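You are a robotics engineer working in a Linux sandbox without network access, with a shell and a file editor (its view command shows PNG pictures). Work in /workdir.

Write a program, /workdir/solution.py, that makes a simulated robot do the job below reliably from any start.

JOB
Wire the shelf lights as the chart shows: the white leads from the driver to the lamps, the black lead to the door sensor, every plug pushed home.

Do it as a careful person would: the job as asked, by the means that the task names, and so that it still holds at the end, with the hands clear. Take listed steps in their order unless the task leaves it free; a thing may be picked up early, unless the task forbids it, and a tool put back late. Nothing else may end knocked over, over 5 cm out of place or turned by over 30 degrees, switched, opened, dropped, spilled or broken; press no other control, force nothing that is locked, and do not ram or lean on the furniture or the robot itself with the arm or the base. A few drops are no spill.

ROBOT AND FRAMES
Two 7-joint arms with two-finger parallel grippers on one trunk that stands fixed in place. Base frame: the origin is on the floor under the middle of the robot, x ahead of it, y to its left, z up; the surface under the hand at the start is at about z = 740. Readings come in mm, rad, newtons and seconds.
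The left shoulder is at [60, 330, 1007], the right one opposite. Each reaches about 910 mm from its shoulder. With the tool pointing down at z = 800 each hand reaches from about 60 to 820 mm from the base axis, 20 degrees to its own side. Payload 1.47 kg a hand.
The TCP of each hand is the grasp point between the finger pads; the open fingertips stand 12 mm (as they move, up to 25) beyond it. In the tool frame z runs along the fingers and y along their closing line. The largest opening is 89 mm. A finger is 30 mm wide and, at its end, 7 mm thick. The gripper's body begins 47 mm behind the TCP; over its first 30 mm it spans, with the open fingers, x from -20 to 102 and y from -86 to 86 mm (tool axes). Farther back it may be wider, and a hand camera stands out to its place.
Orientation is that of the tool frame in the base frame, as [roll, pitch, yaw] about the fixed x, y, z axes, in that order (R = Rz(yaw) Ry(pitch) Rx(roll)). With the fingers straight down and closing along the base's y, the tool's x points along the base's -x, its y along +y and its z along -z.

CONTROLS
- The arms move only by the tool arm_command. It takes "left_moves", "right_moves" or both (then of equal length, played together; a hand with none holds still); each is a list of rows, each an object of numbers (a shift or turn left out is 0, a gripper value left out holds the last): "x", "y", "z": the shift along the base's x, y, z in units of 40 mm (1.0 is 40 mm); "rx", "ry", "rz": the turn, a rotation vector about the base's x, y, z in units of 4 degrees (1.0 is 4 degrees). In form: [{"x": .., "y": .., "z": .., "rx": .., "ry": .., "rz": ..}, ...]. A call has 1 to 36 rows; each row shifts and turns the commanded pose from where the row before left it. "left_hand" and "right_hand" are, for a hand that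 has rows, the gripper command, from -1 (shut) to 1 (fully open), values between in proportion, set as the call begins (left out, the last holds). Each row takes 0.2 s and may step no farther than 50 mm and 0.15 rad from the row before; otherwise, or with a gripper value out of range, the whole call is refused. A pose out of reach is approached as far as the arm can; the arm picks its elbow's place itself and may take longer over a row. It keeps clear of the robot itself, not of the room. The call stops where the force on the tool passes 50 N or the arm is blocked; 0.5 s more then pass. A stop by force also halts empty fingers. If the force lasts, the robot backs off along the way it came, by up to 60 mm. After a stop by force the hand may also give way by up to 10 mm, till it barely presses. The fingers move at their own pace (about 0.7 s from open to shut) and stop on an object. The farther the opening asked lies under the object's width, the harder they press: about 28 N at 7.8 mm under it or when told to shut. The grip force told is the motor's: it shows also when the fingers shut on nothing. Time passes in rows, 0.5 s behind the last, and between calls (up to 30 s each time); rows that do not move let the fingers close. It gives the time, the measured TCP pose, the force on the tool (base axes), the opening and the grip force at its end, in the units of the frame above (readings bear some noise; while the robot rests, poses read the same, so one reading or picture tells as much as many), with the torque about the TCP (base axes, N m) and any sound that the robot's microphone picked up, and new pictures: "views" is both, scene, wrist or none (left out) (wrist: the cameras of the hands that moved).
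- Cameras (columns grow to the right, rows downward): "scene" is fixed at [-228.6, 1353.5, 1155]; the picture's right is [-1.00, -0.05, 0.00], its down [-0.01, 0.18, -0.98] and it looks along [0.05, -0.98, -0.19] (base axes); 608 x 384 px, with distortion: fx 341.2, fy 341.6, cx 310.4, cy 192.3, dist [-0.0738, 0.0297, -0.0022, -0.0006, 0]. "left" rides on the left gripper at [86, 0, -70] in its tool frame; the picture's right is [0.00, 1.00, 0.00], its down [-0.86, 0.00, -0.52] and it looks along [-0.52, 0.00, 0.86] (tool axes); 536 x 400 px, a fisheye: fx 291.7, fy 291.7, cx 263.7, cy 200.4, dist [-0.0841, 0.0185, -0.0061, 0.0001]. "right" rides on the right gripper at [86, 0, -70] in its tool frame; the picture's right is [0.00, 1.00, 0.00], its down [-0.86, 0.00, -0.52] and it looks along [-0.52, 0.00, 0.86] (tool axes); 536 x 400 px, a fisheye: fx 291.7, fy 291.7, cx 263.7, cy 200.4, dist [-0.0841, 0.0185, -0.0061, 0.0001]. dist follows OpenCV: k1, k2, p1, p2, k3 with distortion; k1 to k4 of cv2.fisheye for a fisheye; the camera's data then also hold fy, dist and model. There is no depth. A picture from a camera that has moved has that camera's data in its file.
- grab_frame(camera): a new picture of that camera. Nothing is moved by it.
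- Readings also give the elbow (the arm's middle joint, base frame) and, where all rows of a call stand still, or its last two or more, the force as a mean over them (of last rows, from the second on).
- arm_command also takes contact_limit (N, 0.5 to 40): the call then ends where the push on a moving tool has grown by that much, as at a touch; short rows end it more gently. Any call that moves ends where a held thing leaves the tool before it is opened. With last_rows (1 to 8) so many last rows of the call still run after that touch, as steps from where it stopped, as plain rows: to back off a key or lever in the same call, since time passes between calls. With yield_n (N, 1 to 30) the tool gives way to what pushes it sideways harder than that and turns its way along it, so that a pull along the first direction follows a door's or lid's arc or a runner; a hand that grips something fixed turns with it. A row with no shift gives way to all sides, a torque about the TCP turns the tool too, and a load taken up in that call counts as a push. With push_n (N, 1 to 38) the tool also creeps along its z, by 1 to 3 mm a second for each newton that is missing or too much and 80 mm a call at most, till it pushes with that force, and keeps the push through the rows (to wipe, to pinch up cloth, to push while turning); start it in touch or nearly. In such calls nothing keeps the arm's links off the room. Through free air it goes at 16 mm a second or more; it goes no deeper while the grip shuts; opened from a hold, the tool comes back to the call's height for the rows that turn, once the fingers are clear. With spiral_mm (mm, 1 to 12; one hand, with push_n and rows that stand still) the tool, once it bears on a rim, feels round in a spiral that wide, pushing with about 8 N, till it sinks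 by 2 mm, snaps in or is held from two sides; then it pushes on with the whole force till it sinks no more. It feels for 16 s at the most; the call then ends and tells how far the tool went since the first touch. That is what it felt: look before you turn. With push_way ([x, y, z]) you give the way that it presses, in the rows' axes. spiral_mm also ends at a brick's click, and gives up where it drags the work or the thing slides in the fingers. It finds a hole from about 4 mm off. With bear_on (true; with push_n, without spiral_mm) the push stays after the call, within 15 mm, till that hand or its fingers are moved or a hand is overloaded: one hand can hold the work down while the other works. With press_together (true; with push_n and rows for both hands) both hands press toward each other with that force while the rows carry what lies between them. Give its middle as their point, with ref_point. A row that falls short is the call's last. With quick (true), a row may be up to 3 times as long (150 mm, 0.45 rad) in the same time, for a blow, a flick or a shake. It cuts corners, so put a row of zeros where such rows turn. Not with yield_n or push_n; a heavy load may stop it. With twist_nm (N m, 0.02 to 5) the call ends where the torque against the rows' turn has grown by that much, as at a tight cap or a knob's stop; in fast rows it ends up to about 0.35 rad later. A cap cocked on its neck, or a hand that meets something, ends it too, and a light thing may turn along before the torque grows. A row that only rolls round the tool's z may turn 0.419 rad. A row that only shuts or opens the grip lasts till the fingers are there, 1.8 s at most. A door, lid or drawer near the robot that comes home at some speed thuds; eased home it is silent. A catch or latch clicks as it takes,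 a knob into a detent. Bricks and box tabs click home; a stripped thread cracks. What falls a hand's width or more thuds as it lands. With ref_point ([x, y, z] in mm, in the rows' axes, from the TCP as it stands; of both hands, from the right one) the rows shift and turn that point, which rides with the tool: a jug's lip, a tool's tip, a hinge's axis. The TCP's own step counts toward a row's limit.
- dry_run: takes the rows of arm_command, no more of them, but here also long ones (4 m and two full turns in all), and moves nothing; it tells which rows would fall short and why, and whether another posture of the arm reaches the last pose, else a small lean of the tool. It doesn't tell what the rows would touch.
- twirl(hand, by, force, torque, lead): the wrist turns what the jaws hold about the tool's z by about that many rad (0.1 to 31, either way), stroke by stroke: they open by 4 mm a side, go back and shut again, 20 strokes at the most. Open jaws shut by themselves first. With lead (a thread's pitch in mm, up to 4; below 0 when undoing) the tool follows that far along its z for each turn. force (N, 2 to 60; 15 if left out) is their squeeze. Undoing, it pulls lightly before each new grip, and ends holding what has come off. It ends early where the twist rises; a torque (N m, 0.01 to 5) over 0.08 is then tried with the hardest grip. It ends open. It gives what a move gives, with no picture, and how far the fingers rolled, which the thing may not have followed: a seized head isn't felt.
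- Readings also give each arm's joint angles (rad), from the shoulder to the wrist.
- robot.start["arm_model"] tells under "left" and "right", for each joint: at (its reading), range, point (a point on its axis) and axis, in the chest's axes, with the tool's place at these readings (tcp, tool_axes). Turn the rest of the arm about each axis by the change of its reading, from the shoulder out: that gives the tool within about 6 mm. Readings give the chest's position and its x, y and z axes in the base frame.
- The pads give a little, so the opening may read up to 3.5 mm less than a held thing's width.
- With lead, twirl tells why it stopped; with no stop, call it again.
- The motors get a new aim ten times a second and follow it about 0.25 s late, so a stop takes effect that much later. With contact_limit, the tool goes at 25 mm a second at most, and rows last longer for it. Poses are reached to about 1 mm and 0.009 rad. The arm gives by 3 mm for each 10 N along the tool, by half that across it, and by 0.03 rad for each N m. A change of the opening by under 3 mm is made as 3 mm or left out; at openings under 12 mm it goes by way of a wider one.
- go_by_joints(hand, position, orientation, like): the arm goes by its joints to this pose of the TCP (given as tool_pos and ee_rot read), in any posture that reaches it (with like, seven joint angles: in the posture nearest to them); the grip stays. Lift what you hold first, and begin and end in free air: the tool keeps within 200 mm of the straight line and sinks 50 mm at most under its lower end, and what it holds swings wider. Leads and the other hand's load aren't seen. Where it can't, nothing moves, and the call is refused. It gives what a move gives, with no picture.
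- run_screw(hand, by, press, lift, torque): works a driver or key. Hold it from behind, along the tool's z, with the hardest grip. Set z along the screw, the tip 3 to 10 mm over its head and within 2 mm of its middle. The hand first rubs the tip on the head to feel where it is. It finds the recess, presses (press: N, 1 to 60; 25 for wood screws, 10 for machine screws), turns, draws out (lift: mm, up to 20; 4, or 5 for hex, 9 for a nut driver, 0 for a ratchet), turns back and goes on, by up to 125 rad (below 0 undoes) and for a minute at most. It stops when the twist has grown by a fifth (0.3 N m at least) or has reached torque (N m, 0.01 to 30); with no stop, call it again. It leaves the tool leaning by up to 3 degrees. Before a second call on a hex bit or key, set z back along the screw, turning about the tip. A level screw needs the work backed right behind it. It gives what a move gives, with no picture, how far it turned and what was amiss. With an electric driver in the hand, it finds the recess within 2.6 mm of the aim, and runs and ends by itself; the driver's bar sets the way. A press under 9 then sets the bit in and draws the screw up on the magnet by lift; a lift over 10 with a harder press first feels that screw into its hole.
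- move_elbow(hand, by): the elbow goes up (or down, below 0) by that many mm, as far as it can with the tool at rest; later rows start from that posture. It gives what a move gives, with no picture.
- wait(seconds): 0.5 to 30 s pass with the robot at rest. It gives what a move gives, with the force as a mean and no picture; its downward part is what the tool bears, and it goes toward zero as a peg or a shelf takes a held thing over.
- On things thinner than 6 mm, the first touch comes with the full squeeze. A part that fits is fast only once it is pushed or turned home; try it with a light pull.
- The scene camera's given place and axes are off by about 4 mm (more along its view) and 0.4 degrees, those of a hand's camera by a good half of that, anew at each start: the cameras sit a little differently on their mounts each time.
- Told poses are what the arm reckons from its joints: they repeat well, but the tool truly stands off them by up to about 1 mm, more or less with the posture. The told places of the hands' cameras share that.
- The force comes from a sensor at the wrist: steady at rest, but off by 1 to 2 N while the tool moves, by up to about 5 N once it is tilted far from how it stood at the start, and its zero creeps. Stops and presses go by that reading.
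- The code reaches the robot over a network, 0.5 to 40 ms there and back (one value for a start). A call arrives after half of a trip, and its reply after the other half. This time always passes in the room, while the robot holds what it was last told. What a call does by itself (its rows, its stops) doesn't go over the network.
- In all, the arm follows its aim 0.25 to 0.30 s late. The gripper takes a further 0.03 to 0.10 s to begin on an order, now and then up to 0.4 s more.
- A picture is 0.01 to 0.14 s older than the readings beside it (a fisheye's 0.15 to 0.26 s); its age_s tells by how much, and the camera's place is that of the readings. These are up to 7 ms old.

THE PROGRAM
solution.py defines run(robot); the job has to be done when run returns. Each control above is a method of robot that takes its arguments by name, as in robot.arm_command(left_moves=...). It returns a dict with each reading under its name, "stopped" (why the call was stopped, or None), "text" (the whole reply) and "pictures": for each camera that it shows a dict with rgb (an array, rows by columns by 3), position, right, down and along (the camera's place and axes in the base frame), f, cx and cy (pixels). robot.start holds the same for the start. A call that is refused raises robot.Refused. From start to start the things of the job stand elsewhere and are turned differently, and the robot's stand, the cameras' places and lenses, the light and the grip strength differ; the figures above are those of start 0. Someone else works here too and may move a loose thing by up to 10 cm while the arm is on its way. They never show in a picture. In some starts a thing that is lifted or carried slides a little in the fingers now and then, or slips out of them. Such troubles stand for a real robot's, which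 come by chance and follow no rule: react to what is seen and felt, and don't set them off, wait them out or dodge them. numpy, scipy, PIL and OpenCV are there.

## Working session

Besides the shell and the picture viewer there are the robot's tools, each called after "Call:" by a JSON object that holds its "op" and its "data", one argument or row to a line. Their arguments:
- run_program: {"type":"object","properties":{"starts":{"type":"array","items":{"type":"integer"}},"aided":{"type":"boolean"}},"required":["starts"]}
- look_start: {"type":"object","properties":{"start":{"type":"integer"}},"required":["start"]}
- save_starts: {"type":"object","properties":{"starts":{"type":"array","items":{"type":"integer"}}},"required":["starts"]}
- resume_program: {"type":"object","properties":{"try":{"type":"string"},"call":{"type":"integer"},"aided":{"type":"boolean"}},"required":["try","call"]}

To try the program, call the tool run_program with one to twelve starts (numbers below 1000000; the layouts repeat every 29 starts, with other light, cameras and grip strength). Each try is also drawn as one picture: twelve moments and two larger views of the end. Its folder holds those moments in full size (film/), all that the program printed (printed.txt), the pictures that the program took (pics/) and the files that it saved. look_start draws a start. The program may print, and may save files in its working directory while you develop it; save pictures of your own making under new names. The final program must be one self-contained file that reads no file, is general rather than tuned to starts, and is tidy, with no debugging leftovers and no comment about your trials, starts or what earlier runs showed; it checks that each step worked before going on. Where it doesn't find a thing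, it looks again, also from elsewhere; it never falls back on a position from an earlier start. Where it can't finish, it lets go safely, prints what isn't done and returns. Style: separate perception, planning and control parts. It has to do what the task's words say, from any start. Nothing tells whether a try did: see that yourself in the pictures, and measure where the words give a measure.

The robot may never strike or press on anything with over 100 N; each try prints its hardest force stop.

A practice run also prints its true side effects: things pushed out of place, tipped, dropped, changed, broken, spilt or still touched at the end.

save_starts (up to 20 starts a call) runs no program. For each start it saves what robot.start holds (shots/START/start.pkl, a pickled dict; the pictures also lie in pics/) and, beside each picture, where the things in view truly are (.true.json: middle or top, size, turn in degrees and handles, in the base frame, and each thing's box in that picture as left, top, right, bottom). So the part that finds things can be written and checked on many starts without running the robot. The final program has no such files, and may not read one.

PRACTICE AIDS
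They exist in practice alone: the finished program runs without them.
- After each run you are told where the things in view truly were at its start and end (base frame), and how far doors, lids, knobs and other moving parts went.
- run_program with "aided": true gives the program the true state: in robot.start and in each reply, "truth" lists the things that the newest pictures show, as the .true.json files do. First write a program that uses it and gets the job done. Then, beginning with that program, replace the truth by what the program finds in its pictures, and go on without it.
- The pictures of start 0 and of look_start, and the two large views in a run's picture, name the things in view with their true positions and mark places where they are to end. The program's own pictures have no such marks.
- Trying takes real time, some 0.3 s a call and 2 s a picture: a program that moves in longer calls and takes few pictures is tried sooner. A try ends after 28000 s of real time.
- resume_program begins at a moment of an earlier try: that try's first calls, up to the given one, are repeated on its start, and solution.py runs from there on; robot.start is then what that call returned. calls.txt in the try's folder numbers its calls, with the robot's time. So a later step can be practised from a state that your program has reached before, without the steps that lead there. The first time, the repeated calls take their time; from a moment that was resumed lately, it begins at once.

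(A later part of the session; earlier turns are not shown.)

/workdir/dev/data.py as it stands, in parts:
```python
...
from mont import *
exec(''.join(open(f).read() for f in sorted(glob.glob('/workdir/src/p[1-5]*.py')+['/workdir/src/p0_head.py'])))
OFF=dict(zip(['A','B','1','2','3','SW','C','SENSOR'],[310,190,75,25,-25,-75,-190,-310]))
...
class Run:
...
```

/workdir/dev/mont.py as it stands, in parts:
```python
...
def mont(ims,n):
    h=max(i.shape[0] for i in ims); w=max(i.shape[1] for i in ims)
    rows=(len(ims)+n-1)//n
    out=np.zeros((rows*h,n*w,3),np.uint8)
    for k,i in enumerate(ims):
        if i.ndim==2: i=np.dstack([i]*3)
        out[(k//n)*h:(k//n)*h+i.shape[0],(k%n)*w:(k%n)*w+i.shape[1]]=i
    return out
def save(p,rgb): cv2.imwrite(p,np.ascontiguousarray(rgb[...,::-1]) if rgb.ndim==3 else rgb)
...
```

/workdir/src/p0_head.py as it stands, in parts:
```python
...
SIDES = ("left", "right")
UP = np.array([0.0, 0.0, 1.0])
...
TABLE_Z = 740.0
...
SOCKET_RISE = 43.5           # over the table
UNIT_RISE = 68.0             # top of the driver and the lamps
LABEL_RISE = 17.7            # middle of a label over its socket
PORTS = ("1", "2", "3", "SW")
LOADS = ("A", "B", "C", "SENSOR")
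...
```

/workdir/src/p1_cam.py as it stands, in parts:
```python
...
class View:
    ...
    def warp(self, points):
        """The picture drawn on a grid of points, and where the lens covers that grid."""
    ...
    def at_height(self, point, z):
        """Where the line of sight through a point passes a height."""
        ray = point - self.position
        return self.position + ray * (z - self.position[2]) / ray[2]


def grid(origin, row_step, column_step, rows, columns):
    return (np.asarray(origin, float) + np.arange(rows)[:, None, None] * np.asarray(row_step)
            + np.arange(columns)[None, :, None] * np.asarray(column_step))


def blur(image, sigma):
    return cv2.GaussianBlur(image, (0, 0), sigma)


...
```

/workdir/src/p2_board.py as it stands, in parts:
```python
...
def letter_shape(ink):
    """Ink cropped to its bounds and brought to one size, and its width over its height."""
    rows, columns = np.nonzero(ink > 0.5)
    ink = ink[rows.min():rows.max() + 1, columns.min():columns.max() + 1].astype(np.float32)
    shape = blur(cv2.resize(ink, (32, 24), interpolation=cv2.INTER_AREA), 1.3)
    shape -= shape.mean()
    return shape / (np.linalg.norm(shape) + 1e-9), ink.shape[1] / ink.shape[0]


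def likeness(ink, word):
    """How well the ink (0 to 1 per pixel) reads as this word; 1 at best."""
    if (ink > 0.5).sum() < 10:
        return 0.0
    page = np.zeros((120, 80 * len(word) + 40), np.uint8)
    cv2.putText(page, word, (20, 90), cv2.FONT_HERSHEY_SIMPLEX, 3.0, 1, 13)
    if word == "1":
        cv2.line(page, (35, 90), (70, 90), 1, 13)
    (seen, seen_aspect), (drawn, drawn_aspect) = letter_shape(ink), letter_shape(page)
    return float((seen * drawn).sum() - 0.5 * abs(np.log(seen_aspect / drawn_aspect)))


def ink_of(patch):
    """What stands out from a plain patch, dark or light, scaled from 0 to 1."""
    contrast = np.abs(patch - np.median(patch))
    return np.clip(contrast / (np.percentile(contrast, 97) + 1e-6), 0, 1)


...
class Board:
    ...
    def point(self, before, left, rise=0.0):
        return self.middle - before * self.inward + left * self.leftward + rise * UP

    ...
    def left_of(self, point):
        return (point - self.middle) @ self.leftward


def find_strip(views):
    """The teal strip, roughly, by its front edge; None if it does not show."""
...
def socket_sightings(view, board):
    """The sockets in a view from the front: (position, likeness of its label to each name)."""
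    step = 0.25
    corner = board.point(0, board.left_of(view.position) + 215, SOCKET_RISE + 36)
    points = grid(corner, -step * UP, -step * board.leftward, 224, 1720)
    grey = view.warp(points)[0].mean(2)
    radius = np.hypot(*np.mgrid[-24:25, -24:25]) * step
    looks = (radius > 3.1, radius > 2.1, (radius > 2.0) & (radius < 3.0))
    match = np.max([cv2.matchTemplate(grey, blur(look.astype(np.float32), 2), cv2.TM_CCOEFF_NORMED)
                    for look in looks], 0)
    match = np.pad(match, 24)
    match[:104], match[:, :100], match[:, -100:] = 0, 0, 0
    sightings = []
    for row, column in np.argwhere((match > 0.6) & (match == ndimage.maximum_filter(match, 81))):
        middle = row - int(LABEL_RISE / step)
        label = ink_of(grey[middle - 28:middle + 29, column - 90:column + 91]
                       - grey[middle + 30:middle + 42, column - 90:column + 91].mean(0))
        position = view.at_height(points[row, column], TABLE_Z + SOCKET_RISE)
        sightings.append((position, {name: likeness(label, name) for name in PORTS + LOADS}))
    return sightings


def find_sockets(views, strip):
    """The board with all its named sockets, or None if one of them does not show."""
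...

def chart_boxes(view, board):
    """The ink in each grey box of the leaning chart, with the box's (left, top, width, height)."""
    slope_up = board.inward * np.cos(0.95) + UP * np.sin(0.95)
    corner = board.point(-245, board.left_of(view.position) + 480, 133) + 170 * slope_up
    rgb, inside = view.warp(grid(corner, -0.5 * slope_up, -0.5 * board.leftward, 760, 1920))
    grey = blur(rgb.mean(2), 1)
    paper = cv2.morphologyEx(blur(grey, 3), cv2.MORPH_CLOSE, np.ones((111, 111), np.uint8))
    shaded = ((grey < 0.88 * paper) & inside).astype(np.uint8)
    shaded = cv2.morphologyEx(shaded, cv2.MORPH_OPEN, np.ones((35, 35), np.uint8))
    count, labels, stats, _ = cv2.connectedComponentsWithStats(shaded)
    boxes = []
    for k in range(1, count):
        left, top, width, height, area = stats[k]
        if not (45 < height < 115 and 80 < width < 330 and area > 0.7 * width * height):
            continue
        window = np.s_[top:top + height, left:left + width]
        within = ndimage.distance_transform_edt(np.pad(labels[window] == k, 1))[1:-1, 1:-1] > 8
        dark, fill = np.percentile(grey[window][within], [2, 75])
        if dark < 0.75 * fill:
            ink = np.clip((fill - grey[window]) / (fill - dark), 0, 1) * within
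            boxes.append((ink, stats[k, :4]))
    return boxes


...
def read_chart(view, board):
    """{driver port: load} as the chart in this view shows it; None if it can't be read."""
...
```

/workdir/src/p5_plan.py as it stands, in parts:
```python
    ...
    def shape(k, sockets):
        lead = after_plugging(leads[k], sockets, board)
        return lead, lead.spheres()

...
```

View /workdir/start0/pics/000_left.png

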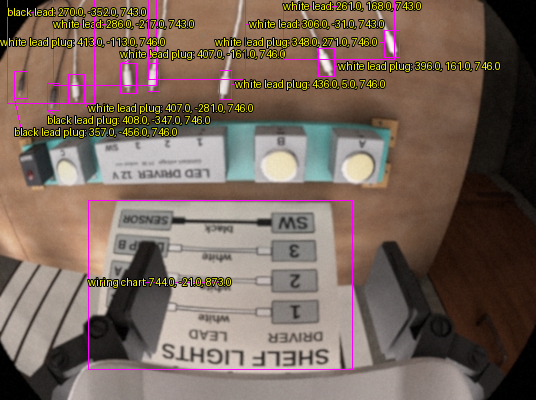

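```bash
cd /workdir && cat dev/mont.py dev/showlog.py dev/brief.py dev/t18.py dev/t19.py; ls runs; ls runs/011_start1; ls shots | head -40
```

```text
import pickle,numpy as np,cv2,sys
def mont(ims,n):
    h=max(i.shape[0] for i in ims); w=max(i.shape[1] for i in ims)
    rows=(len(ims)+n-1)//n
    out=np.zeros((rows*h,n*w,3),np.uint8)
    for k,i in enumerate(ims):
        if i.ndim==2: i=np.dstack([i]*3)
        out[(k//n)*h:(k//n)*h+i.shape[0],(k%n)*w:(k%n)*w+i.shape[1]]=i
    return out
def save(p,rgb): cv2.imwrite(p,np.ascontiguousarray(rgb[...,::-1]) if rgb.ndim==3 else rgb)
if __name__=='__main__':
  for g in range(5):
    ims=[]
    for s in range(g*6,min(29,g*6+6)):
        d=pickle.load(open(f'shots/{s}/start.pkl','rb'))
        for c in('left','right'):
            im=np.ascontiguousarray(d['pictures'][c]['rgb'][::-1,::-1]); cv2.putText(im,f'{s}{c[0]}',(5,20),0,0.7,(255,255,0),2); ims.append(im)
    save(f'tmp/m{g}.png',mont(ims,4))
import sys,pickle,numpy as np,cv2
sys.path.insert(0,'/workdir/dev')
from mont import *
log=pickle.load(open(sys.argv[1]+'/log.pkl','rb'))
sel=sys.argv[4:]
ims=[];sc=float(sys.argv[2])
for i,(tag,r) in enumerate(log):
    if sel and not any((a==str(i)) if a.isdigit() else (a in tag) for a in sel): continue
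    for c in ('right','left'):
        if c not in r['pictures']: continue
        p=r['pictures'][c]
        im=cv2.resize(np.ascontiguousarray(p['rgb'][::-1,::-1]),None,fx=sc,fy=sc,interpolation=cv2.INTER_CUBIC if sc>=1 else cv2.INTER_AREA); cv2.putText(im,f'{i} {c[0]} {tag.split(" ",1)[-1]}',(5,20),0,0.5,(255,255,0),1); ims.append(im)
save('tmp/v.png',mont(ims,int(sys.argv[3])))
import sys,pickle,numpy as np
log=pickle.load(open(sys.argv[1]+'/log.pkl','rb'))
a,b=(int(sys.argv[2]),int(sys.argv[3])) if len(sys.argv)>3 else (0,9999)
for i,(tag,r) in enumerate(log):
    if not a<=i<=b or 'clock' not in r: continue
    for h in ('left','right'):
        if h not in tag.split(' ')[0]: continue
        ex={k[:12]:v for k,v in r.items() if k=='heard' or 'first touch' in k or 'short' in k}
        print(i,h[0],tag.split(' ',1)[1],'|',r['clock'],r[h+'_tool_pos'],np.round(np.degrees(r[h+'_ee_rot']),1),'F',np.round(r.get(h+'_mean force',r[h+'_wrist_force']),1),'w',r[h+'_grip_width'],(r['stopped'] or '')[15:75],ex or '', r[h+'_joint angles'] if len(sys.argv)>4 else '', 'PIC' if h in r['pictures'] else '')
exec(open('dev/data.py').read())
for path in sys.argv[1:]:
    R=Run(path); b=R.board; o=[]; gaps=[]
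    for i in R.surveys[:9]:
        sp=Space(R.views(i),b); T=R.truth(i)
        P=[(n,p) for n,(cc,ps) in enumerate(T) if cc=='white' for p in ps]
        if len(P)!=6: continue
        E=[cord_halves(sp,'white',p) for _,p in P]
        J={(x,y):join_halves(E[x],E[y]) for x,y in itertools.combinations(range(6),2)}
        tr=[k for k in J if P[k[0]][0]==P[k[1]][0]]
        for k in tr: cord=J[k][0]; gaps.append((cord[TRACE_STEPS+1]-cord[TRACE_STEPS])@(cord[TRACE_STEPS]-cord[TRACE_STEPS-1])/8)
        c=sum(J[k][1] for k in tr); w=min(sum(J[k][1] for k in m) for m in pairings(list(range(6)),3) if m!=tr)
        o.append(f'{max(J[k][1] for k in tr):.0f}+{min(w-c,99):.0f}')
    print(path[9:],*o,'gap',np.mean(gaps).round(1),np.std(gaps).round(1),flush=True)
exec(open('dev/data.py').read())
ims=[]
for a in sys.argv[1:]:
    path,k=a.split(':'); R=Run('runs/'+path); b=R.board; i=R.surveys[int(k)]
    sp=Space(R.views(i),b); T=R.truth(i)
    base=(np.dstack([sp.looks['white'][:4].max(0)*.5+sp.looks['white'].max(0)*.5]*2+[sp.looks['black'].max(0)])*200).clip(0,255).astype(np.uint8)
    P=[(n,p) for n,(cc,ps) in enumerate(T) if cc=='white' for p in ps]
    E=[cord_halves(sp,'white',p) for _,p in P]
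    J={(x,y):join_halves(E[x],E[y]) for x,y in itertools.combinations(range(6),2)}
    tr=[k for k in J if P[k[0]][0]==P[k[1]][0]]
    w=min((m for m in pairings(list(range(6)),3) if m!=tr),key=lambda m:sum(J[k][1] for k in m))
    ctr=int(np.mean([sp.cell(J[k][0])[:,1].mean() for k in w if k not in tr]))
    v=min(R.views(i),key=lambda v:abs(sp.cell(v.position)[1]-ctr))
    ims.append(v.warp(grid(sp.origin,sp.steps[0],sp.steps[1],400,1200))[0].clip(0,255).astype(np.uint8)[:340,ctr-250:ctr+250])
    for m in (tr,w):
        im=base.copy()
        for k,col in zip(m,((255,0,0),(0,255,255),(255,0,255))):
            for q in J[k][0]: r,cl,l=sp.cell(q); cv2.circle(im,(int(cl),int(r)),2,col,-1)
        im=np.ascontiguousarray(im[:340,ctr-250:ctr+250]); cv2.putText(im,a+' '+' '.join('%.0f'%J[k][1] for k in m),(5,330),0,0.6,(255,255,255),1); ims.append(im)
save('tmp/v.png',mont(ims,3))
002_start1
004_start0
005_start0
006_start0
007_start0
008_start12
008_start19
008_start28
008_start3
009_start0
009_start3
009_start4
009_start8
010_start4
011_start1
011_start10
011_start11
011_start12
011_start16
011_start2
011_start20
011_start21
011_start5
011_start6
011_start7
011_start9
calls.txt
film
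film.png
log.pkl
pics
printed.txt
shift.pkl
solution.py
0
1
10
11
12
13
14
15
16
17
18
19
2
20
21
22
23
24
25
26
27
28
3
4
5
6
7
8
9
```

```bash
cd /workdir && cat > dev/t20.py <<'EOF'
exec(open('dev/data.py').read())
ims=[]
for path in sorted(glob.glob('runs/011_*'))[:int(sys.argv[1])]:
    R=Run(path); board=R.board
    for h in SIDES:
        view=R.view(1,h)
        slope_up = board.inward * np.cos(0.95) + UP * np.sin(0.95)
        corner = board.point(-245, 480, 133) + 170 * slope_up
        rgb, inside = view.warp(grid(corner, -2 * slope_up, -2 * board.leftward, 190, 480))
        im=np.ascontiguousarray(rgb.clip(0,255).astype(np.uint8)); cv2.putText(im,path[9:]+h[0]+str(read_chart(view,board) is not None),(5,180),0,0.5,(255,255,0),1); ims.append(im)
save('tmp/v.png',mont(ims,4))
EOF
export OMP_NUM_THREADS=1; python3 dev/t20.py 12
```

```text
(no output)
```

View /workdir/tmp/v.png

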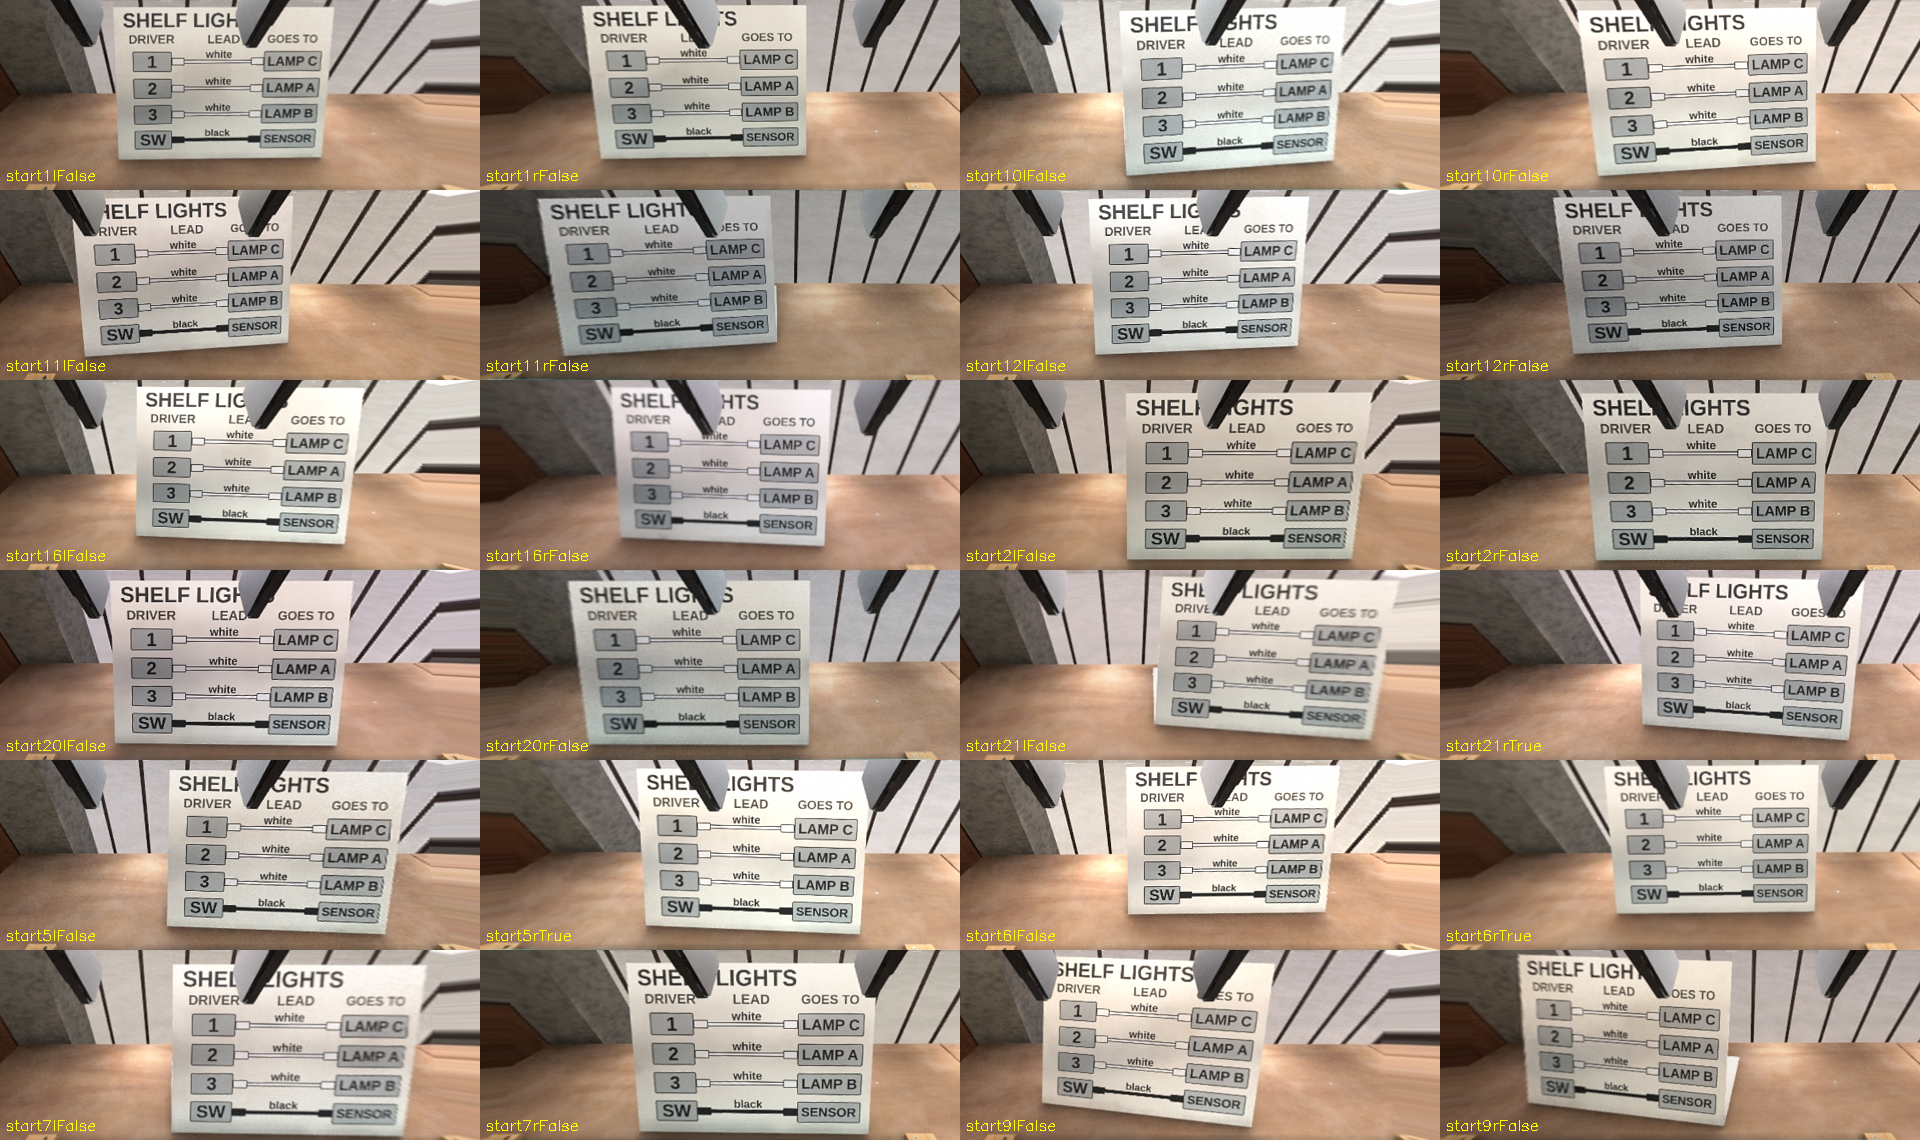

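```bash
cd /workdir && python3 - <<'EOF'
s=open('src/p2_board.py').read()
i=s.index('def chart_boxes')
s=s[:i]+'''def chart_layout(scale):
    """The chart's two columns of four grey boxes: their image, and each box's window in it."""
    boxes = [(left, top, left + width, top + 0.73) for left, width in ((0.2, 1.46), (5.74, 2.23))
             for top in np.arange(4) + 0.25]
    windows = [np.s_[top:bottom, left:right] for left, top, right, bottom in np.rint(np.multiply(boxes, scale)).astype(int)]
    image = np.zeros((round(4.25 * scale), round(8.15 * scale)), np.float32)
    for window in windows:
        image[window] = 1
    return image, windows


def chart_boxes(view, board):
    """The ink in each box of the leaning chart, column by column; None if no chart shows."""
    slope_up = board.inward * np.cos(0.95) + UP * np.sin(0.95)
    corner = board.point(-245, board.left_of(view.position) + 480, 133) + 170 * slope_up
    grey = view.warp(grid(corner, -2 * slope_up, -2 * board.leftward, 210, 480))[0].mean(2).clip(1, None)
    paper = cv2.morphologyEx(blur(grey, 1), cv2.MORPH_CLOSE, np.ones((29, 29), np.uint8))
    shaded = np.clip(np.log(paper / grey), 0.05, 0.35)
    layout, _ = chart_layout(27)
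    size = layout.shape[::-1]
    tries = []
    for turn, scale in itertools.product(range(-9, 10, 3), (0.88, 0.94, 1.0, 1.06, 1.12)):
        to_picture = np.vstack([cv2.getRotationMatrix2D((240, 105), turn, scale), [0, 0, 1]])
        upright = cv2.warpPerspective(shaded, to_picture, shaded.shape[::-1], flags=cv2.WARP_INVERSE_MAP)
        _, match, _, (x, y) = cv2.minMaxLoc(cv2.matchTemplate(upright, layout, cv2.TM_CCOEFF_NORMED))
        tries.append((match, to_picture @ [[1, 0, x], [0, 1, y], [0, 0, 1]]))
    to_picture = max(tries, key=lambda t: t[0])[1].astype(np.float32)
    try:
        match, to_picture = cv2.findTransformECC(layout, shaded, to_picture, cv2.MOTION_HOMOGRAPHY)
    except cv2.error:
        return None
    if match < 0.7:
        return None
    fine, windows = chart_layout(4 * 27)
    cells = grid((-0.375, -0.375), (0, 0.25), (0.25, 0), *fine.shape)
    column, row = np.moveaxis(cv2.perspectiveTransform(cells, to_picture)[..., None], -2, 0)
    grey = blur(view.warp(corner - 2 * row * slope_up - 2 * column * board.leftward)[0].mean(2), 1)
    insides = [grey[window][12:-12, 8:-8] for window in windows]
    levels = [np.percentile(inside, [2, 75]) for inside in insides]
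    return [np.clip((fill - inside) / (fill - dark + 1e-6), 0, 1) for inside, (dark, fill) in zip(insides, levels)]


def last_letter(ink):
    return ink[:, int(0.775 * ink.shape[1]):]


def read_chart(views, board):
    """{driver port: load} as the chart shows it; None if it can't be read for sure."""
    words = [PORTS] * 4 + [[name[-1] for name in LOADS]] * 4
    scores = []
    for inks in filter(None, (chart_boxes(view, board) for view in views)):
        inks = inks[:4] + [last_letter(ink) for ink in inks[4:]]
        scores.append([[likeness(ink, word) for word in choice] for ink, choice in zip(inks, words)])
    if not scores:
        return None
    columns = []
    for names, score in zip((PORTS, LOADS), np.split(np.mean(scores, 0), 2)):
        totals = sorted((score[range(4), order].sum(), order) for order in itertools.permutations(range(4)))
        (second, _), (best, order) = totals[-2:]
        DBG.append((round(best,2), round(best-second,2)))
        if best < 1.5 or best - second < 0.15:
            return None
        columns.append([names[k] for k in order])
    return dict(zip(*columns))


'''
open('src/p2_board.py','w').write(s)
EOF
cat > dev/t20.py <<'EOF'
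exec(open('dev/data.py').read())
ims=[]
for path in sorted(glob.glob('runs/011_*')+glob.glob('runs/009_*')):
    R=Run(path); board=R.board; o=[]
    for h in SIDES:
        view=R.view(1,h); DBG=[]; t=time.time()
        r=read_chart([view],board); o+=[r and ''.join(k[0]+v[0] for k,v in r.items()),DBG]
        b=chart_boxes(view,board)
        if b: ims.append(cv2.resize((np.hstack([np.pad(x,((0,60-x.shape[0]),(0,4)),constant_values=.5) for x in b])*255).astype(np.uint8),None,fx=.5,fy=.5,interpolation=cv2.INTER_AREA))
    print(path[9:],*o,round(time.time()-t,2))
save('tmp/v.png',mont(ims,2))
EOF
export OMP_NUM_THREADS=1; python3 dev/t20.py 2>&1 | sed 's/np.float64//g'
```

```text
start0 1C2A3BSS [((2.94), (0.69)), ((2.25), (0.64))] 1C2A3BSS [((2.86), (0.58)), ((2.14), (0.55))] 0.46
start3 None [((2.96), (0.82)), ((1.48), (0.57))] 1C2A3BSS [((3.07), (0.83)), ((2.26), (0.63))] 0.47
start4 1C2A3BSS [((2.86), (0.75)), ((2.43), (0.7))] None [] 0.29
start8 1C2A3BSS [((2.96), (0.72)), ((2.45), (0.66))] 1C2A3BSS [((3.08), (0.76)), ((3.11), (0.8))] 0.46
start1 1C2A3BSS [((2.88), (0.75)), ((2.53), (0.67))] None [((1.36), (0.34))] 0.45
start10 1C2A3BSS [((2.99), (0.71)), ((2.36), (0.84))] 1C2A3BSS [((3.08), (0.85)), ((2.47), (0.68))] 0.45
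start11 1C2A3BSS [((3.02), (0.81)), ((2.5), (0.71))] 1C2A3BSS [((3.14), (0.8)), ((2.24), (0.49))] 0.44
start12 None [((2.96), (0.73)), ((1.2), (0.39))] 1C2A3BSS [((2.92), (0.73)), ((2.23), (0.57))] 0.45
start16 None [((2.9), (0.78)), ((1.27), (0.17))] 1C2A3BSS [((3.09), (0.73)), ((2.47), (0.69))] 0.45
start2 1C2A3BSS [((2.94), (0.74)), ((2.63), (0.84))] 1C2A3BSS [((3.09), (0.81)), ((2.45), (0.62))] 0.47
start20 1C2A3BSS [((3.0), (0.79)), ((3.1), (0.9))] 1C2A3BSS [((3.02), (0.64)), ((2.29), (0.6))] 0.46
start21 None [((3.06), (0.83)), ((0.78), (0.37))] 1C2A3BSS [((3.04), (0.73)), ((2.38), (0.75))] 0.46
start5 1C2A3BSS [((3.04), (0.9)), ((2.54), (0.71))] 1C2A3BSS [((3.08), (0.75)), ((3.1), (0.81))] 0.45
start6 1C2A3BSS [((2.94), (0.7)), ((2.52), (0.81))] 1C2A3BSS [((2.96), (0.72)), ((2.43), (0.53))] 0.45
start7 1C2A3BSS [((2.99), (0.81)), ((2.13), (0.76))] 1C2A3BSS [((3.11), (0.82)), ((2.46), (0.59))] 0.45
start9 1C2A3BSS [((3.03), (0.81)), ((3.11), (0.85))] None [] 0.28
```

View /workdir/tmp/v.png

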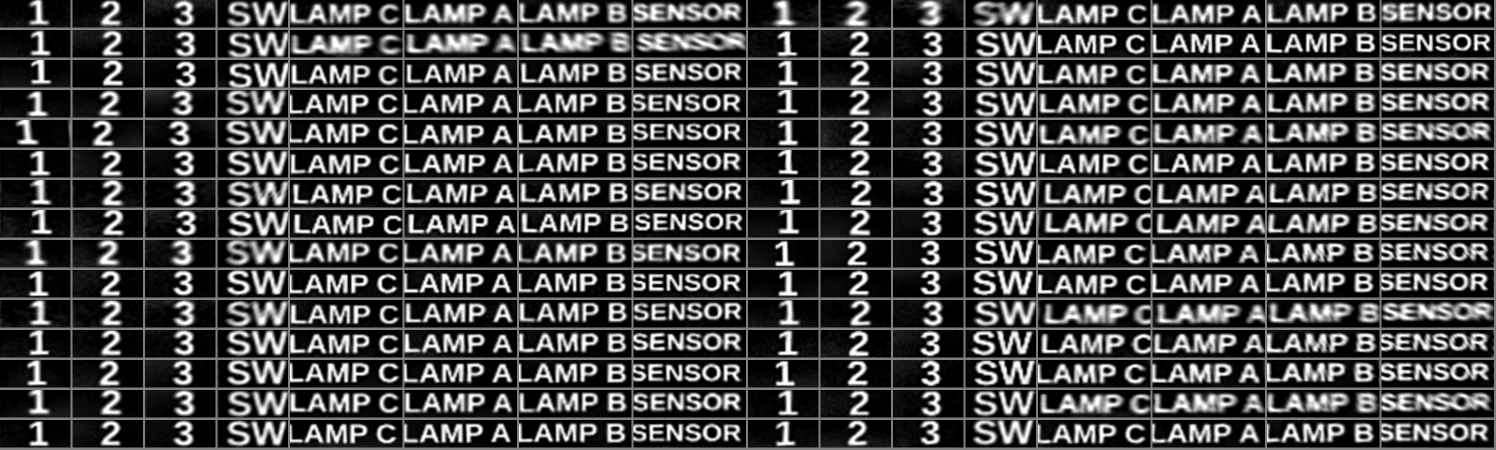

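```bash
cd /workdir && python3 - <<'EOF'
s=open('src/p2_board.py').read()
s=s.replace('''    rows, columns = np.nonzero(ink > 0.5)
    ink = ink[rows.min()''','''    blobs, _ = ndimage.label(ink > 0.5)
    sizes = np.bincount(blobs.ravel())[1:]
    rows, columns = np.nonzero(np.append(False, sizes > 0.35 * sizes.max())[blobs])
    ink = ink[rows.min()''')
s=s.replace('''    if (ink > 0.5).sum() < 10:
        return 0.0
''','''    if (ink > 0.5).sum() < 10:
        return 0.0
''')
s=s.replace('''    to_picture = max(tries, key=lambda t: t[0])[1].astype(np.float32)
    try:
        match, to_picture = cv2.findTransformECC(layout, shaded, to_picture, cv2.MOTION_HOMOGRAPHY)
''','''    to_picture = max(tries, key=lambda t: t[0])[1].astype(np.float32)
    try:
        _, to_picture[:2] = cv2.findTransformECC(layout, shaded, to_picture[:2].copy(), cv2.MOTION_AFFINE)
        match, to_picture = cv2.findTransformECC(layout, shaded, to_picture, cv2.MOTION_HOMOGRAPHY)
''')
s=s.replace("[12:-12, 8:-8]","[12:-12, 7:-7]")
open('src/p2_board.py','w').write(s)
EOF
export OMP_NUM_THREADS=1; python3 dev/t20.py 2>&1 | sed 's/np.float64//g'
cat > dev/t21.py <<'EOF'
exec(open('dev/data.py').read())
ims=[]
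for path in sorted(glob.glob('runs/011_*')+glob.glob('runs/009_*')):
    R=Run(path); board=R.board; o=[]
    views=[R.view(i,h) for i in (2,3) for h in SIDES]
    st=find_strip(views+[R.view(1,h) for h in SIDES])
    b=find_sockets(views,R.strip)
    best={n:-1 for n in OFF}; false=0
    for v in views:
        for p,rd in socket_sightings(v,R.strip):
            n=min(OFF,key=lambda n:np.linalg.norm(board.sockets[n]-p))
            if np.linalg.norm(board.sockets[n]-p)<8:
                best[n]=max(best[n],rd[n]); false=max(false,max(x for k,x in rd.items() if k!=n)-rd[n])
            else: false=max(false,max(rd.values()))
    print(path[9:],'strip',(R.strip.middle-board.middle).round(1)[:2],round(np.degrees(R.strip.heading),1),'lab',np.round(list(best.values()),2),round(false,2),b and ((b.middle-board.middle).round(1)[:2],round(np.degrees(b.heading),2),np.round([b.sockets[n][1]-board.sockets[n][1] for n in OFF],1)))
EOF
python3 dev/t21.py | sed 's/np.float64//g; s/array//g'
```

```text
start0 1C2A3BSS [((2.91), (0.66)), ((2.4), (0.77))] 1C2A3BSS [((2.87), (0.58)), ((2.87), (0.66))] 0.49
start3 None [((2.98), (0.84)), ((1.41), (0.51))] 1C2A3BSS [((3.02), (0.79)), ((3.18), (0.92))] 0.49
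start4 1C2A3BSS [((3.02), (0.81)), ((3.24), (0.85))] None [] 0.29
start8 1C2A3BSS [((2.97), (0.74)), ((2.55), (0.73))] 1C2A3BSS [((3.11), (0.82)), ((3.03), (0.75))] 0.48
start1 1C2A3BSS [((2.93), (0.78)), ((2.88), (0.9))] 1C2A3BSS [((2.94), (0.67)), ((3.03), (0.74))] 0.49
start10 1C2A3BSS [((3.01), (0.74)), ((2.28), (0.77))] 1C2A3BSS [((3.08), (0.86)), ((3.21), (0.85))] 0.47
start11 1C2A3BSS [((3.01), (0.8)), ((3.11), (0.87))] 1C2A3BSS [((3.1), (0.75)), ((3.1), (0.73))] 0.47
start12 1C2A3BSS [((2.97), (0.7)), ((2.73), (0.94))] 1C2A3BSS [((2.88), (0.7)), ((2.98), (0.81))] 0.46
start16 1C2A3BSS [((2.97), (0.84)), ((2.44), (0.94))] 1C2A3BSS [((3.09), (0.77)), ((3.06), (0.8))] 0.49
start2 1C2A3BSS [((2.97), (0.75)), ((2.55), (0.76))] 1C2A3BSS [((3.07), (0.77)), ((3.13), (0.87))] 0.5
start20 1C2A3BSS [((3.02), (0.84)), ((3.15), (0.9))] 1C2A3BSS [((3.04), (0.65)), ((3.04), (0.76))] 0.48
start21 1C2A3BSS [((3.06), (0.9)), ((1.83), (0.76))] 1C2A3BSS [((3.06), (0.78)), ((2.99), (0.8))] 0.51
start5 1C2A3BSS [((3.11), (0.98)), ((1.88), (0.76))] 1C2A3BSS [((3.09), (0.75)), ((3.09), (0.79))] 0.48
start6 1C2A3BSS [((2.97), (0.74)), ((2.59), (0.86))] 1C2A3BSS [((3.08), (0.85)), ((3.04), (0.74))] 0.48
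start7 1C2A3BSS [((3.03), (0.84)), ((2.1), (0.76))] 1C2A3BSS [((3.04), (0.75)), ((3.25), (0.86))] 0.48
start9 1C2A3BSS [((3.05), (0.84)), ((3.17), (0.89))] None [] 0.3
start0 strip [0.5 1. ] 0.0 lab [0.84 0.81 0.89 0.89 0.72 0.67 0.86 0.01] 0 None
start3 strip [-1.4  4. ] -0.1 lab [0.86 0.84 0.91 0.89 0.7  0.71 0.89 0.74] 0 (([-2.9, -0.3]), (0.17), ([-1.3,  0.4, -0.9, -0.2,  0.2,  0.6,  0.2,  0.8]))
start4 strip [0.5 3. ] -0.0 lab [0.83 0.82 0.91 0.9  0.73 0.73 0.87 0.83] 0.03 (([-2.5, -0. ]), (0.31), ([-0.6,  0.9, -0.4,  0.2,  0.4,  0.7, -0.3,  0.6]))
start8 strip [ 2.1 10. ] -0.2 lab [0.83 0.85 0.9  0.9  0.69 0.71 0.89 0.72] 0.04 (([-4. , -0.5]), (0.19), ([-1.6,  0.9, -1.1, -0.6,  0. ,  0.6, -0.7,  0.7]))
start1 strip [1. 4.] -0.1 lab [0.86 0.85 0.94 0.87 0.68 0.73 0.86 0.66] 0.18 (([-2.2,  0.2]), (0.19), ([-1.4, -0.1, -0.1,  0.6,  1.1,  1.2,  0.5,  1.7]))
start10 strip [2.3 0. ] 0.2 lab [0.85 0.8  0.92 0.92 0.71 0.72 0.84 0.8 ] 0 (([-1.3, -1. ]), (0.08), ([-1.5, -0.3, -1.1, -0.5, -0.4, -0.3, -1.2, -0.6]))
start11 strip [ 0.8 -2. ] -0.1 lab [0.83 0.84 0.9  0.88 0.75 0.74 0.9  0.82] 0.07 (([-2. ,  0.1]), (0.06), ([-0.5,  1.1,  0.3,  0.6,  0.8,  1.2, -0.2,  0.7]))
start12 strip [0.2 4. ] -0.1 lab [0.84 0.84 0.92 0.92 0.71 0.71 0.89 0.76] 0 (([-2.3,  0.2]), (0.35), ([-1.2,  0.5,  0.1,  0.8,  1.3,  1.8,  1.3,  1.5]))
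start16 strip [-6.4  5. ] -0.1 lab [0.86 0.84 0.9  0.9  0.71 0.71 0.85 0.64] 0 (([-3.7, -0.9]), (-0.33), ([-1.9, -0.5, -1.3, -0.9, -0.5, -0.3, -2. ,  0.1]))
start2 strip [-1.6 -2. ] -0.1 lab [0.87 0.79 0.89 0.94 0.7  0.72 0.88 0.75] 0 (([-3.1, -1.3]), (-0.04), ([-2.3, -0.5, -1.2, -0.6, -0.6, -0.4, -1.5, -0.4]))
start20 strip [ 2.3 -7. ] 0.3 lab [0.87 0.83 0.9  0.86 0.75 0.7  0.91 0.78] 0 (([-1.2,  0.3]), (0.13), ([-0.4, -0.1, -0.3, -0.1,  0.4,  0.4,  0.3,  0.9]))
start21 strip [ 0.3 -5. ] -0.1 lab [0.86 0.83 0.93 0.83 0.73 0.71 0.86 0.78] 0.01 (([-2.3, -0.5]), (0.11), ([-0.6,  0.7,  0.2,  0.4,  0.3,  0.6, -0.4, -0.3]))
start5 strip [-1.3 -2. ] -0.1 lab [0.85 0.83 0.91 0.9  0.68 0.73 0.9  0.78] 0 (([-2.2, -0.3]), (0.22), ([-1. ,  1.3, -0.3,  0.3,  0.3,  0.6, -0.3,  0.5]))
start6 strip [-0.6 -7. ] 0.3 lab [0.85 0.84 0.91 0.93 0.74 0.72 0.91 0.68] 0 (([-2.5,  0.1]), (0.35), ([-0.5,  1.6, -0.4,  0.4,  0.7,  0.8, -0.3,  0.6]))
start7 strip [-5.7  5. ] 0.1 lab [0.81 0.82 0.87 0.88 0.7  0.74 0.86 0.74] 0 (([-2.8, -0.1]), (0.32), ([-0.5,  1.1, -0.3,  0.1, -0. ,  0.3,  0.1,  0.3]))
start9 strip [-1.6  7. ] 0.1 lab [0.84 0.86 0.92 0.85 0.63 0.71 0.91 0.75] 0 (([-2.2,  0.4]), (0.39), ([-0.5,  1.8,  0.4,  1. ,  1.1,  1.8,  0.8,  1.3]))
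```

```bash
cd /workdir && python3 - <<'EOF'
s=open('src/p2_board.py').read()
s=s.replace("view.at_height(points[row, column], TABLE_Z + SOCKET_RISE)","view.at_height(points[row, column], TABLE_Z + SOCKET_RISE - HOLE_SAG)")
s=s.replace("        DBG.append((round(best,2), round(best-second,2)))\n","")
s=s.replace("if best < 1.5 or best - second < 0.15:","if best < 1.5 or best - second < 0.25:")
open('src/p2_board.py','w').write(s)
s=open('src/p0_head.py').read()
s=s.replace("UNIT_RISE =","HOLE_SAG = 2.1               # seen from above, a hole looks this much lower\nUNIT_RISE =")
open('src/p0_head.py','w').write(s)
EOF
cat > dev/t22.py <<'EOF'
exec(open('dev/data.py').read())
ims=[]
for path in sorted(glob.glob('runs/009_*')+glob.glob('runs/011_start1*')):
    R=Run(path); board=R.board
    v=R.view(3,'right'); step=.25
    pts=grid(board.point(0,-260,SOCKET_RISE+36),-step*UP,-step*board.leftward,224,400)
    ims.append(v.warp(pts)[0].clip(0,255).astype(np.uint8))
save('tmp/v.png',mont(ims,3))
EOF
export OMP_NUM_THREADS=1; python3 dev/t22.py;  python3 dev/t21.py | sed 's/np.float64//g; s/array//g' | cut -d']' -f3-
```

```text
 0 None
 0 (([-0.5, -0.3]), (0.16), ([-0.3, -0.4, -0. , -0. , -0.3, -0.5,  1. , -0.4]))
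 0.03 (([-0.1, -0.2]), (0.31), ([ 0.4,  0.2,  0.5,  0.4, -0. , -0.4,  0.5, -0.7]))
 0.04 (([-1.6, -0.6]), (0.2), ([-0.6,  0.2, -0.3, -0.5, -0.5, -0.6,  0. , -0.6]))
 0.18 (([0.3, 0.1]), (0.18), ([-0.3, -0.9,  0.7,  0.8,  0.7,  0.2,  1.3,  0.6]))
 0 (([ 1.1, -1. ]), (0.07), ([-0.3, -1. , -0.1, -0.2, -0.9, -1.4, -0.4, -1.8]))
 0.07 (([0.4, 0.1]), (0.05), ([ 0.7,  0.3,  1.2,  0.9,  0.4,  0.2,  0.6, -0.4]))
 0 (([0.1, 0.1]), (0.34), ([-0.2, -0.3,  0.9,  1. ,  0.9,  0.7,  2. ,  0.3]))
 0 (([-1.2, -1. ]), (-0.34), ([-1. , -1.3, -0.6, -0.7, -1. , -1.3, -1.3, -1.1]))
 0 (([-0.6, -1.3]), (-0.04), ([-1.2, -1.2, -0.3, -0.3, -1. , -1.4, -0.7, -1.5]))
 0 (([1.2, 0.4]), (0.13), ([ 0.9, -0.8,  0.7,  0.2,  0.1, -0.5,  1.1, -0.1]))
 0.01 (([ 0.2, -0.4]), (0.11), ([ 0.6, -0.1,  1.1,  0.7, -0.1, -0.4,  0.4, -1.3]))
 0 (([ 0.1, -0.3]), (0.22), ([ 0.1,  0.6,  0.6,  0.6, -0.1, -0.4,  0.5, -0.6]))
 0 (([-0.2,  0.2]), (0.34), ([ 0.8,  1. ,  0.6,  0.8,  0.4, -0.1,  0.5, -0.4]))
 0 (([-0.3, -0.2]), (0.33), ([ 0.5,  0.4,  0.6,  0.3, -0.5, -0.8,  0.9, -0.9]))
 0 (([0.2, 0.3]), (0.39), ([0.5, 1. , 1.2, 1.2, 0.6, 0.6, 1.6, 0. ]))
```

View /workdir/tmp/v.png

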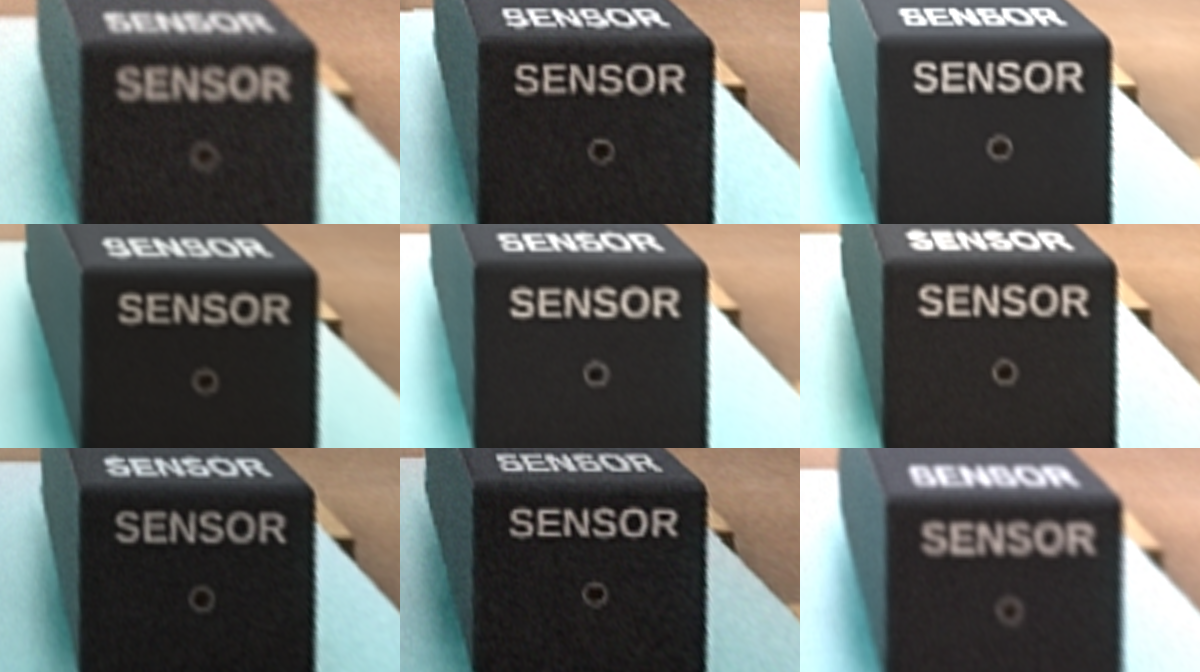

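```bash
cd /workdir && python3 - <<'EOF'
s=open('src/p2_board.py').read()
s=s.replace("contrast = np.abs(patch - np.median(patch))","contrast = np.abs(patch - np.median(patch[[0, 1, 2, -3, -2, -1]]))")
s=s.replace("sizes > 0.35 * sizes.max()","sizes > min(0.35 * sizes.max(), 0.1 * sizes.sum() + 60)")
open('src/p2_board.py','w').write(s)
EOF
export OMP_NUM_THREADS=1;  python3 dev/t21.py | sed 's/np.float64//g; s/array//g' | cut -c1-110; DBG=1 python3 dev/t20.py | cut -c1-50
```

```text
start0 strip [0.5 1. ] 0.0 lab [0.84 0.81 0.89 0.85 0.72 0.7  0.86 0.47] 0.02 (([-0.9, -0.5]), (0.0), ([-0.3, 
start3 strip [-1.4  4. ] -0.1 lab [0.86 0.84 0.91 0.89 0.7  0.72 0.89 0.75] 0 (([-0.5, -0.3]), (0.16), ([-0.3,
start4 strip [0.5 3. ] -0.0 lab [0.83 0.82 0.91 0.9  0.73 0.73 0.87 0.83] 0.03 (([-0.1, -0.2]), (0.31), ([ 0.4
start8 strip [ 2.1 10. ] -0.2 lab [0.83 0.85 0.9  0.9  0.69 0.71 0.89 0.73] 0.04 (([-1.6, -0.6]), (0.2), ([-0.
start1 strip [1. 4.] -0.1 lab [0.86 0.85 0.94 0.88 0.68 0.74 0.86 0.67] 0.19 (([0.3, 0.1]), (0.18), ([-0.3, -0
start10 strip [2.3 0. ] 0.2 lab [0.85 0.79 0.92 0.92 0.71 0.72 0.84 0.79] 0.76 (([ 1.1, -1. ]), (0.07), ([-0.3
start11 strip [ 0.8 -2. ] -0.1 lab [0.83 0.84 0.9  0.88 0.75 0.76 0.9  0.82] 0.06 (([0.4, 0.1]), (0.05), ([ 0.
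start12 strip [0.2 4. ] -0.1 lab [0.84 0.84 0.92 0.92 0.71 0.72 0.89 0.76] 0 (([0.1, 0.1]), (0.34), ([-0.2, -0
start16 strip [-6.4  5. ] -0.1 lab [0.86 0.85 0.9  0.9  0.71 0.72 0.84 0.57] 0.02 (([-1.2, -1. ]), (-0.34), ([
start2 strip [-1.6 -2. ] -0.1 lab [0.87 0.79 0.89 0.94 0.7  0.74 0.88 0.75] 0 (([-0.6, -1.3]), (-0.04), ([-1.2
start20 strip [ 2.3 -7. ] 0.3 lab [0.87 0.83 0.9  0.86 0.75 0.72 0.91 0.67] 0 (([1.2, 0.4]), (0.13), ([ 0.9, -
start21 strip [ 0.3 -5. ] -0.1 lab [0.86 0.83 0.93 0.83 0.73 0.74 0.86 0.8 ] 0.01 (([ 0.2, -0.4]), (0.11), ([ 
start5 strip [-1.3 -2. ] -0.1 lab [0.85 0.83 0.91 0.9  0.68 0.74 0.92 0.78] 0 (([ 0.1, -0.3]), (0.22), ([ 0.1,
start6 strip [-0.6 -7. ] 0.3 lab [0.86 0.84 0.91 0.93 0.74 0.71 0.91 0.68] 0 (([-0.2,  0.2]), (0.34), ([ 0.8, 
start7 strip [-5.7  5. ] 0.1 lab [0.81 0.81 0.87 0.88 0.74 0.74 0.85 0.74] 0 (([-0.3, -0.2]), (0.33), ([ 0.5, 
start9 strip [-1.6  7. ] 0.1 lab [0.84 0.86 0.92 0.85 0.63 0.74 0.91 0.75] 0 (([0.2, 0.3]), (0.39), ([0.5, 1. 
start0 1C2A3BSS [] 1C2A3BSS [] 0.54
start3 None [] 1C2A3BSS [] 0.54
start4 1C2A3BSS [] None [] 0.29
start8 1C2A3BSS [] 1C2A3BSS [] 0.46
start1 1C2A3BSS [] 1C2A3BSS [] 0.48
start10 1C2A3BSS [] 1C2A3BSS [] 0.47
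start11 1C2A3BSS [] 1C2A3BSS [] 0.46
start12 1C2A3BSS [] 1C2A3BSS [] 0.45
start16 1C2A3BSS [] 1C2A3BSS [] 0.47
start2 1C2A3BSS [] 1C2A3BSS [] 0.49
start20 1C2A3BSS [] 1C2A3BSS [] 0.5
start21 1C2A3BSS [] 1C2A3BSS [] 0.47
start5 None [] 1C2A3BSS [] 0.47
start6 1C2A3BSS [] 1C2A3BSS [] 0.46
start7 1C2A3BSS [] 1C2A3BSS [] 0.49
start9 1C2A3BSS [] None [] 0.31
```

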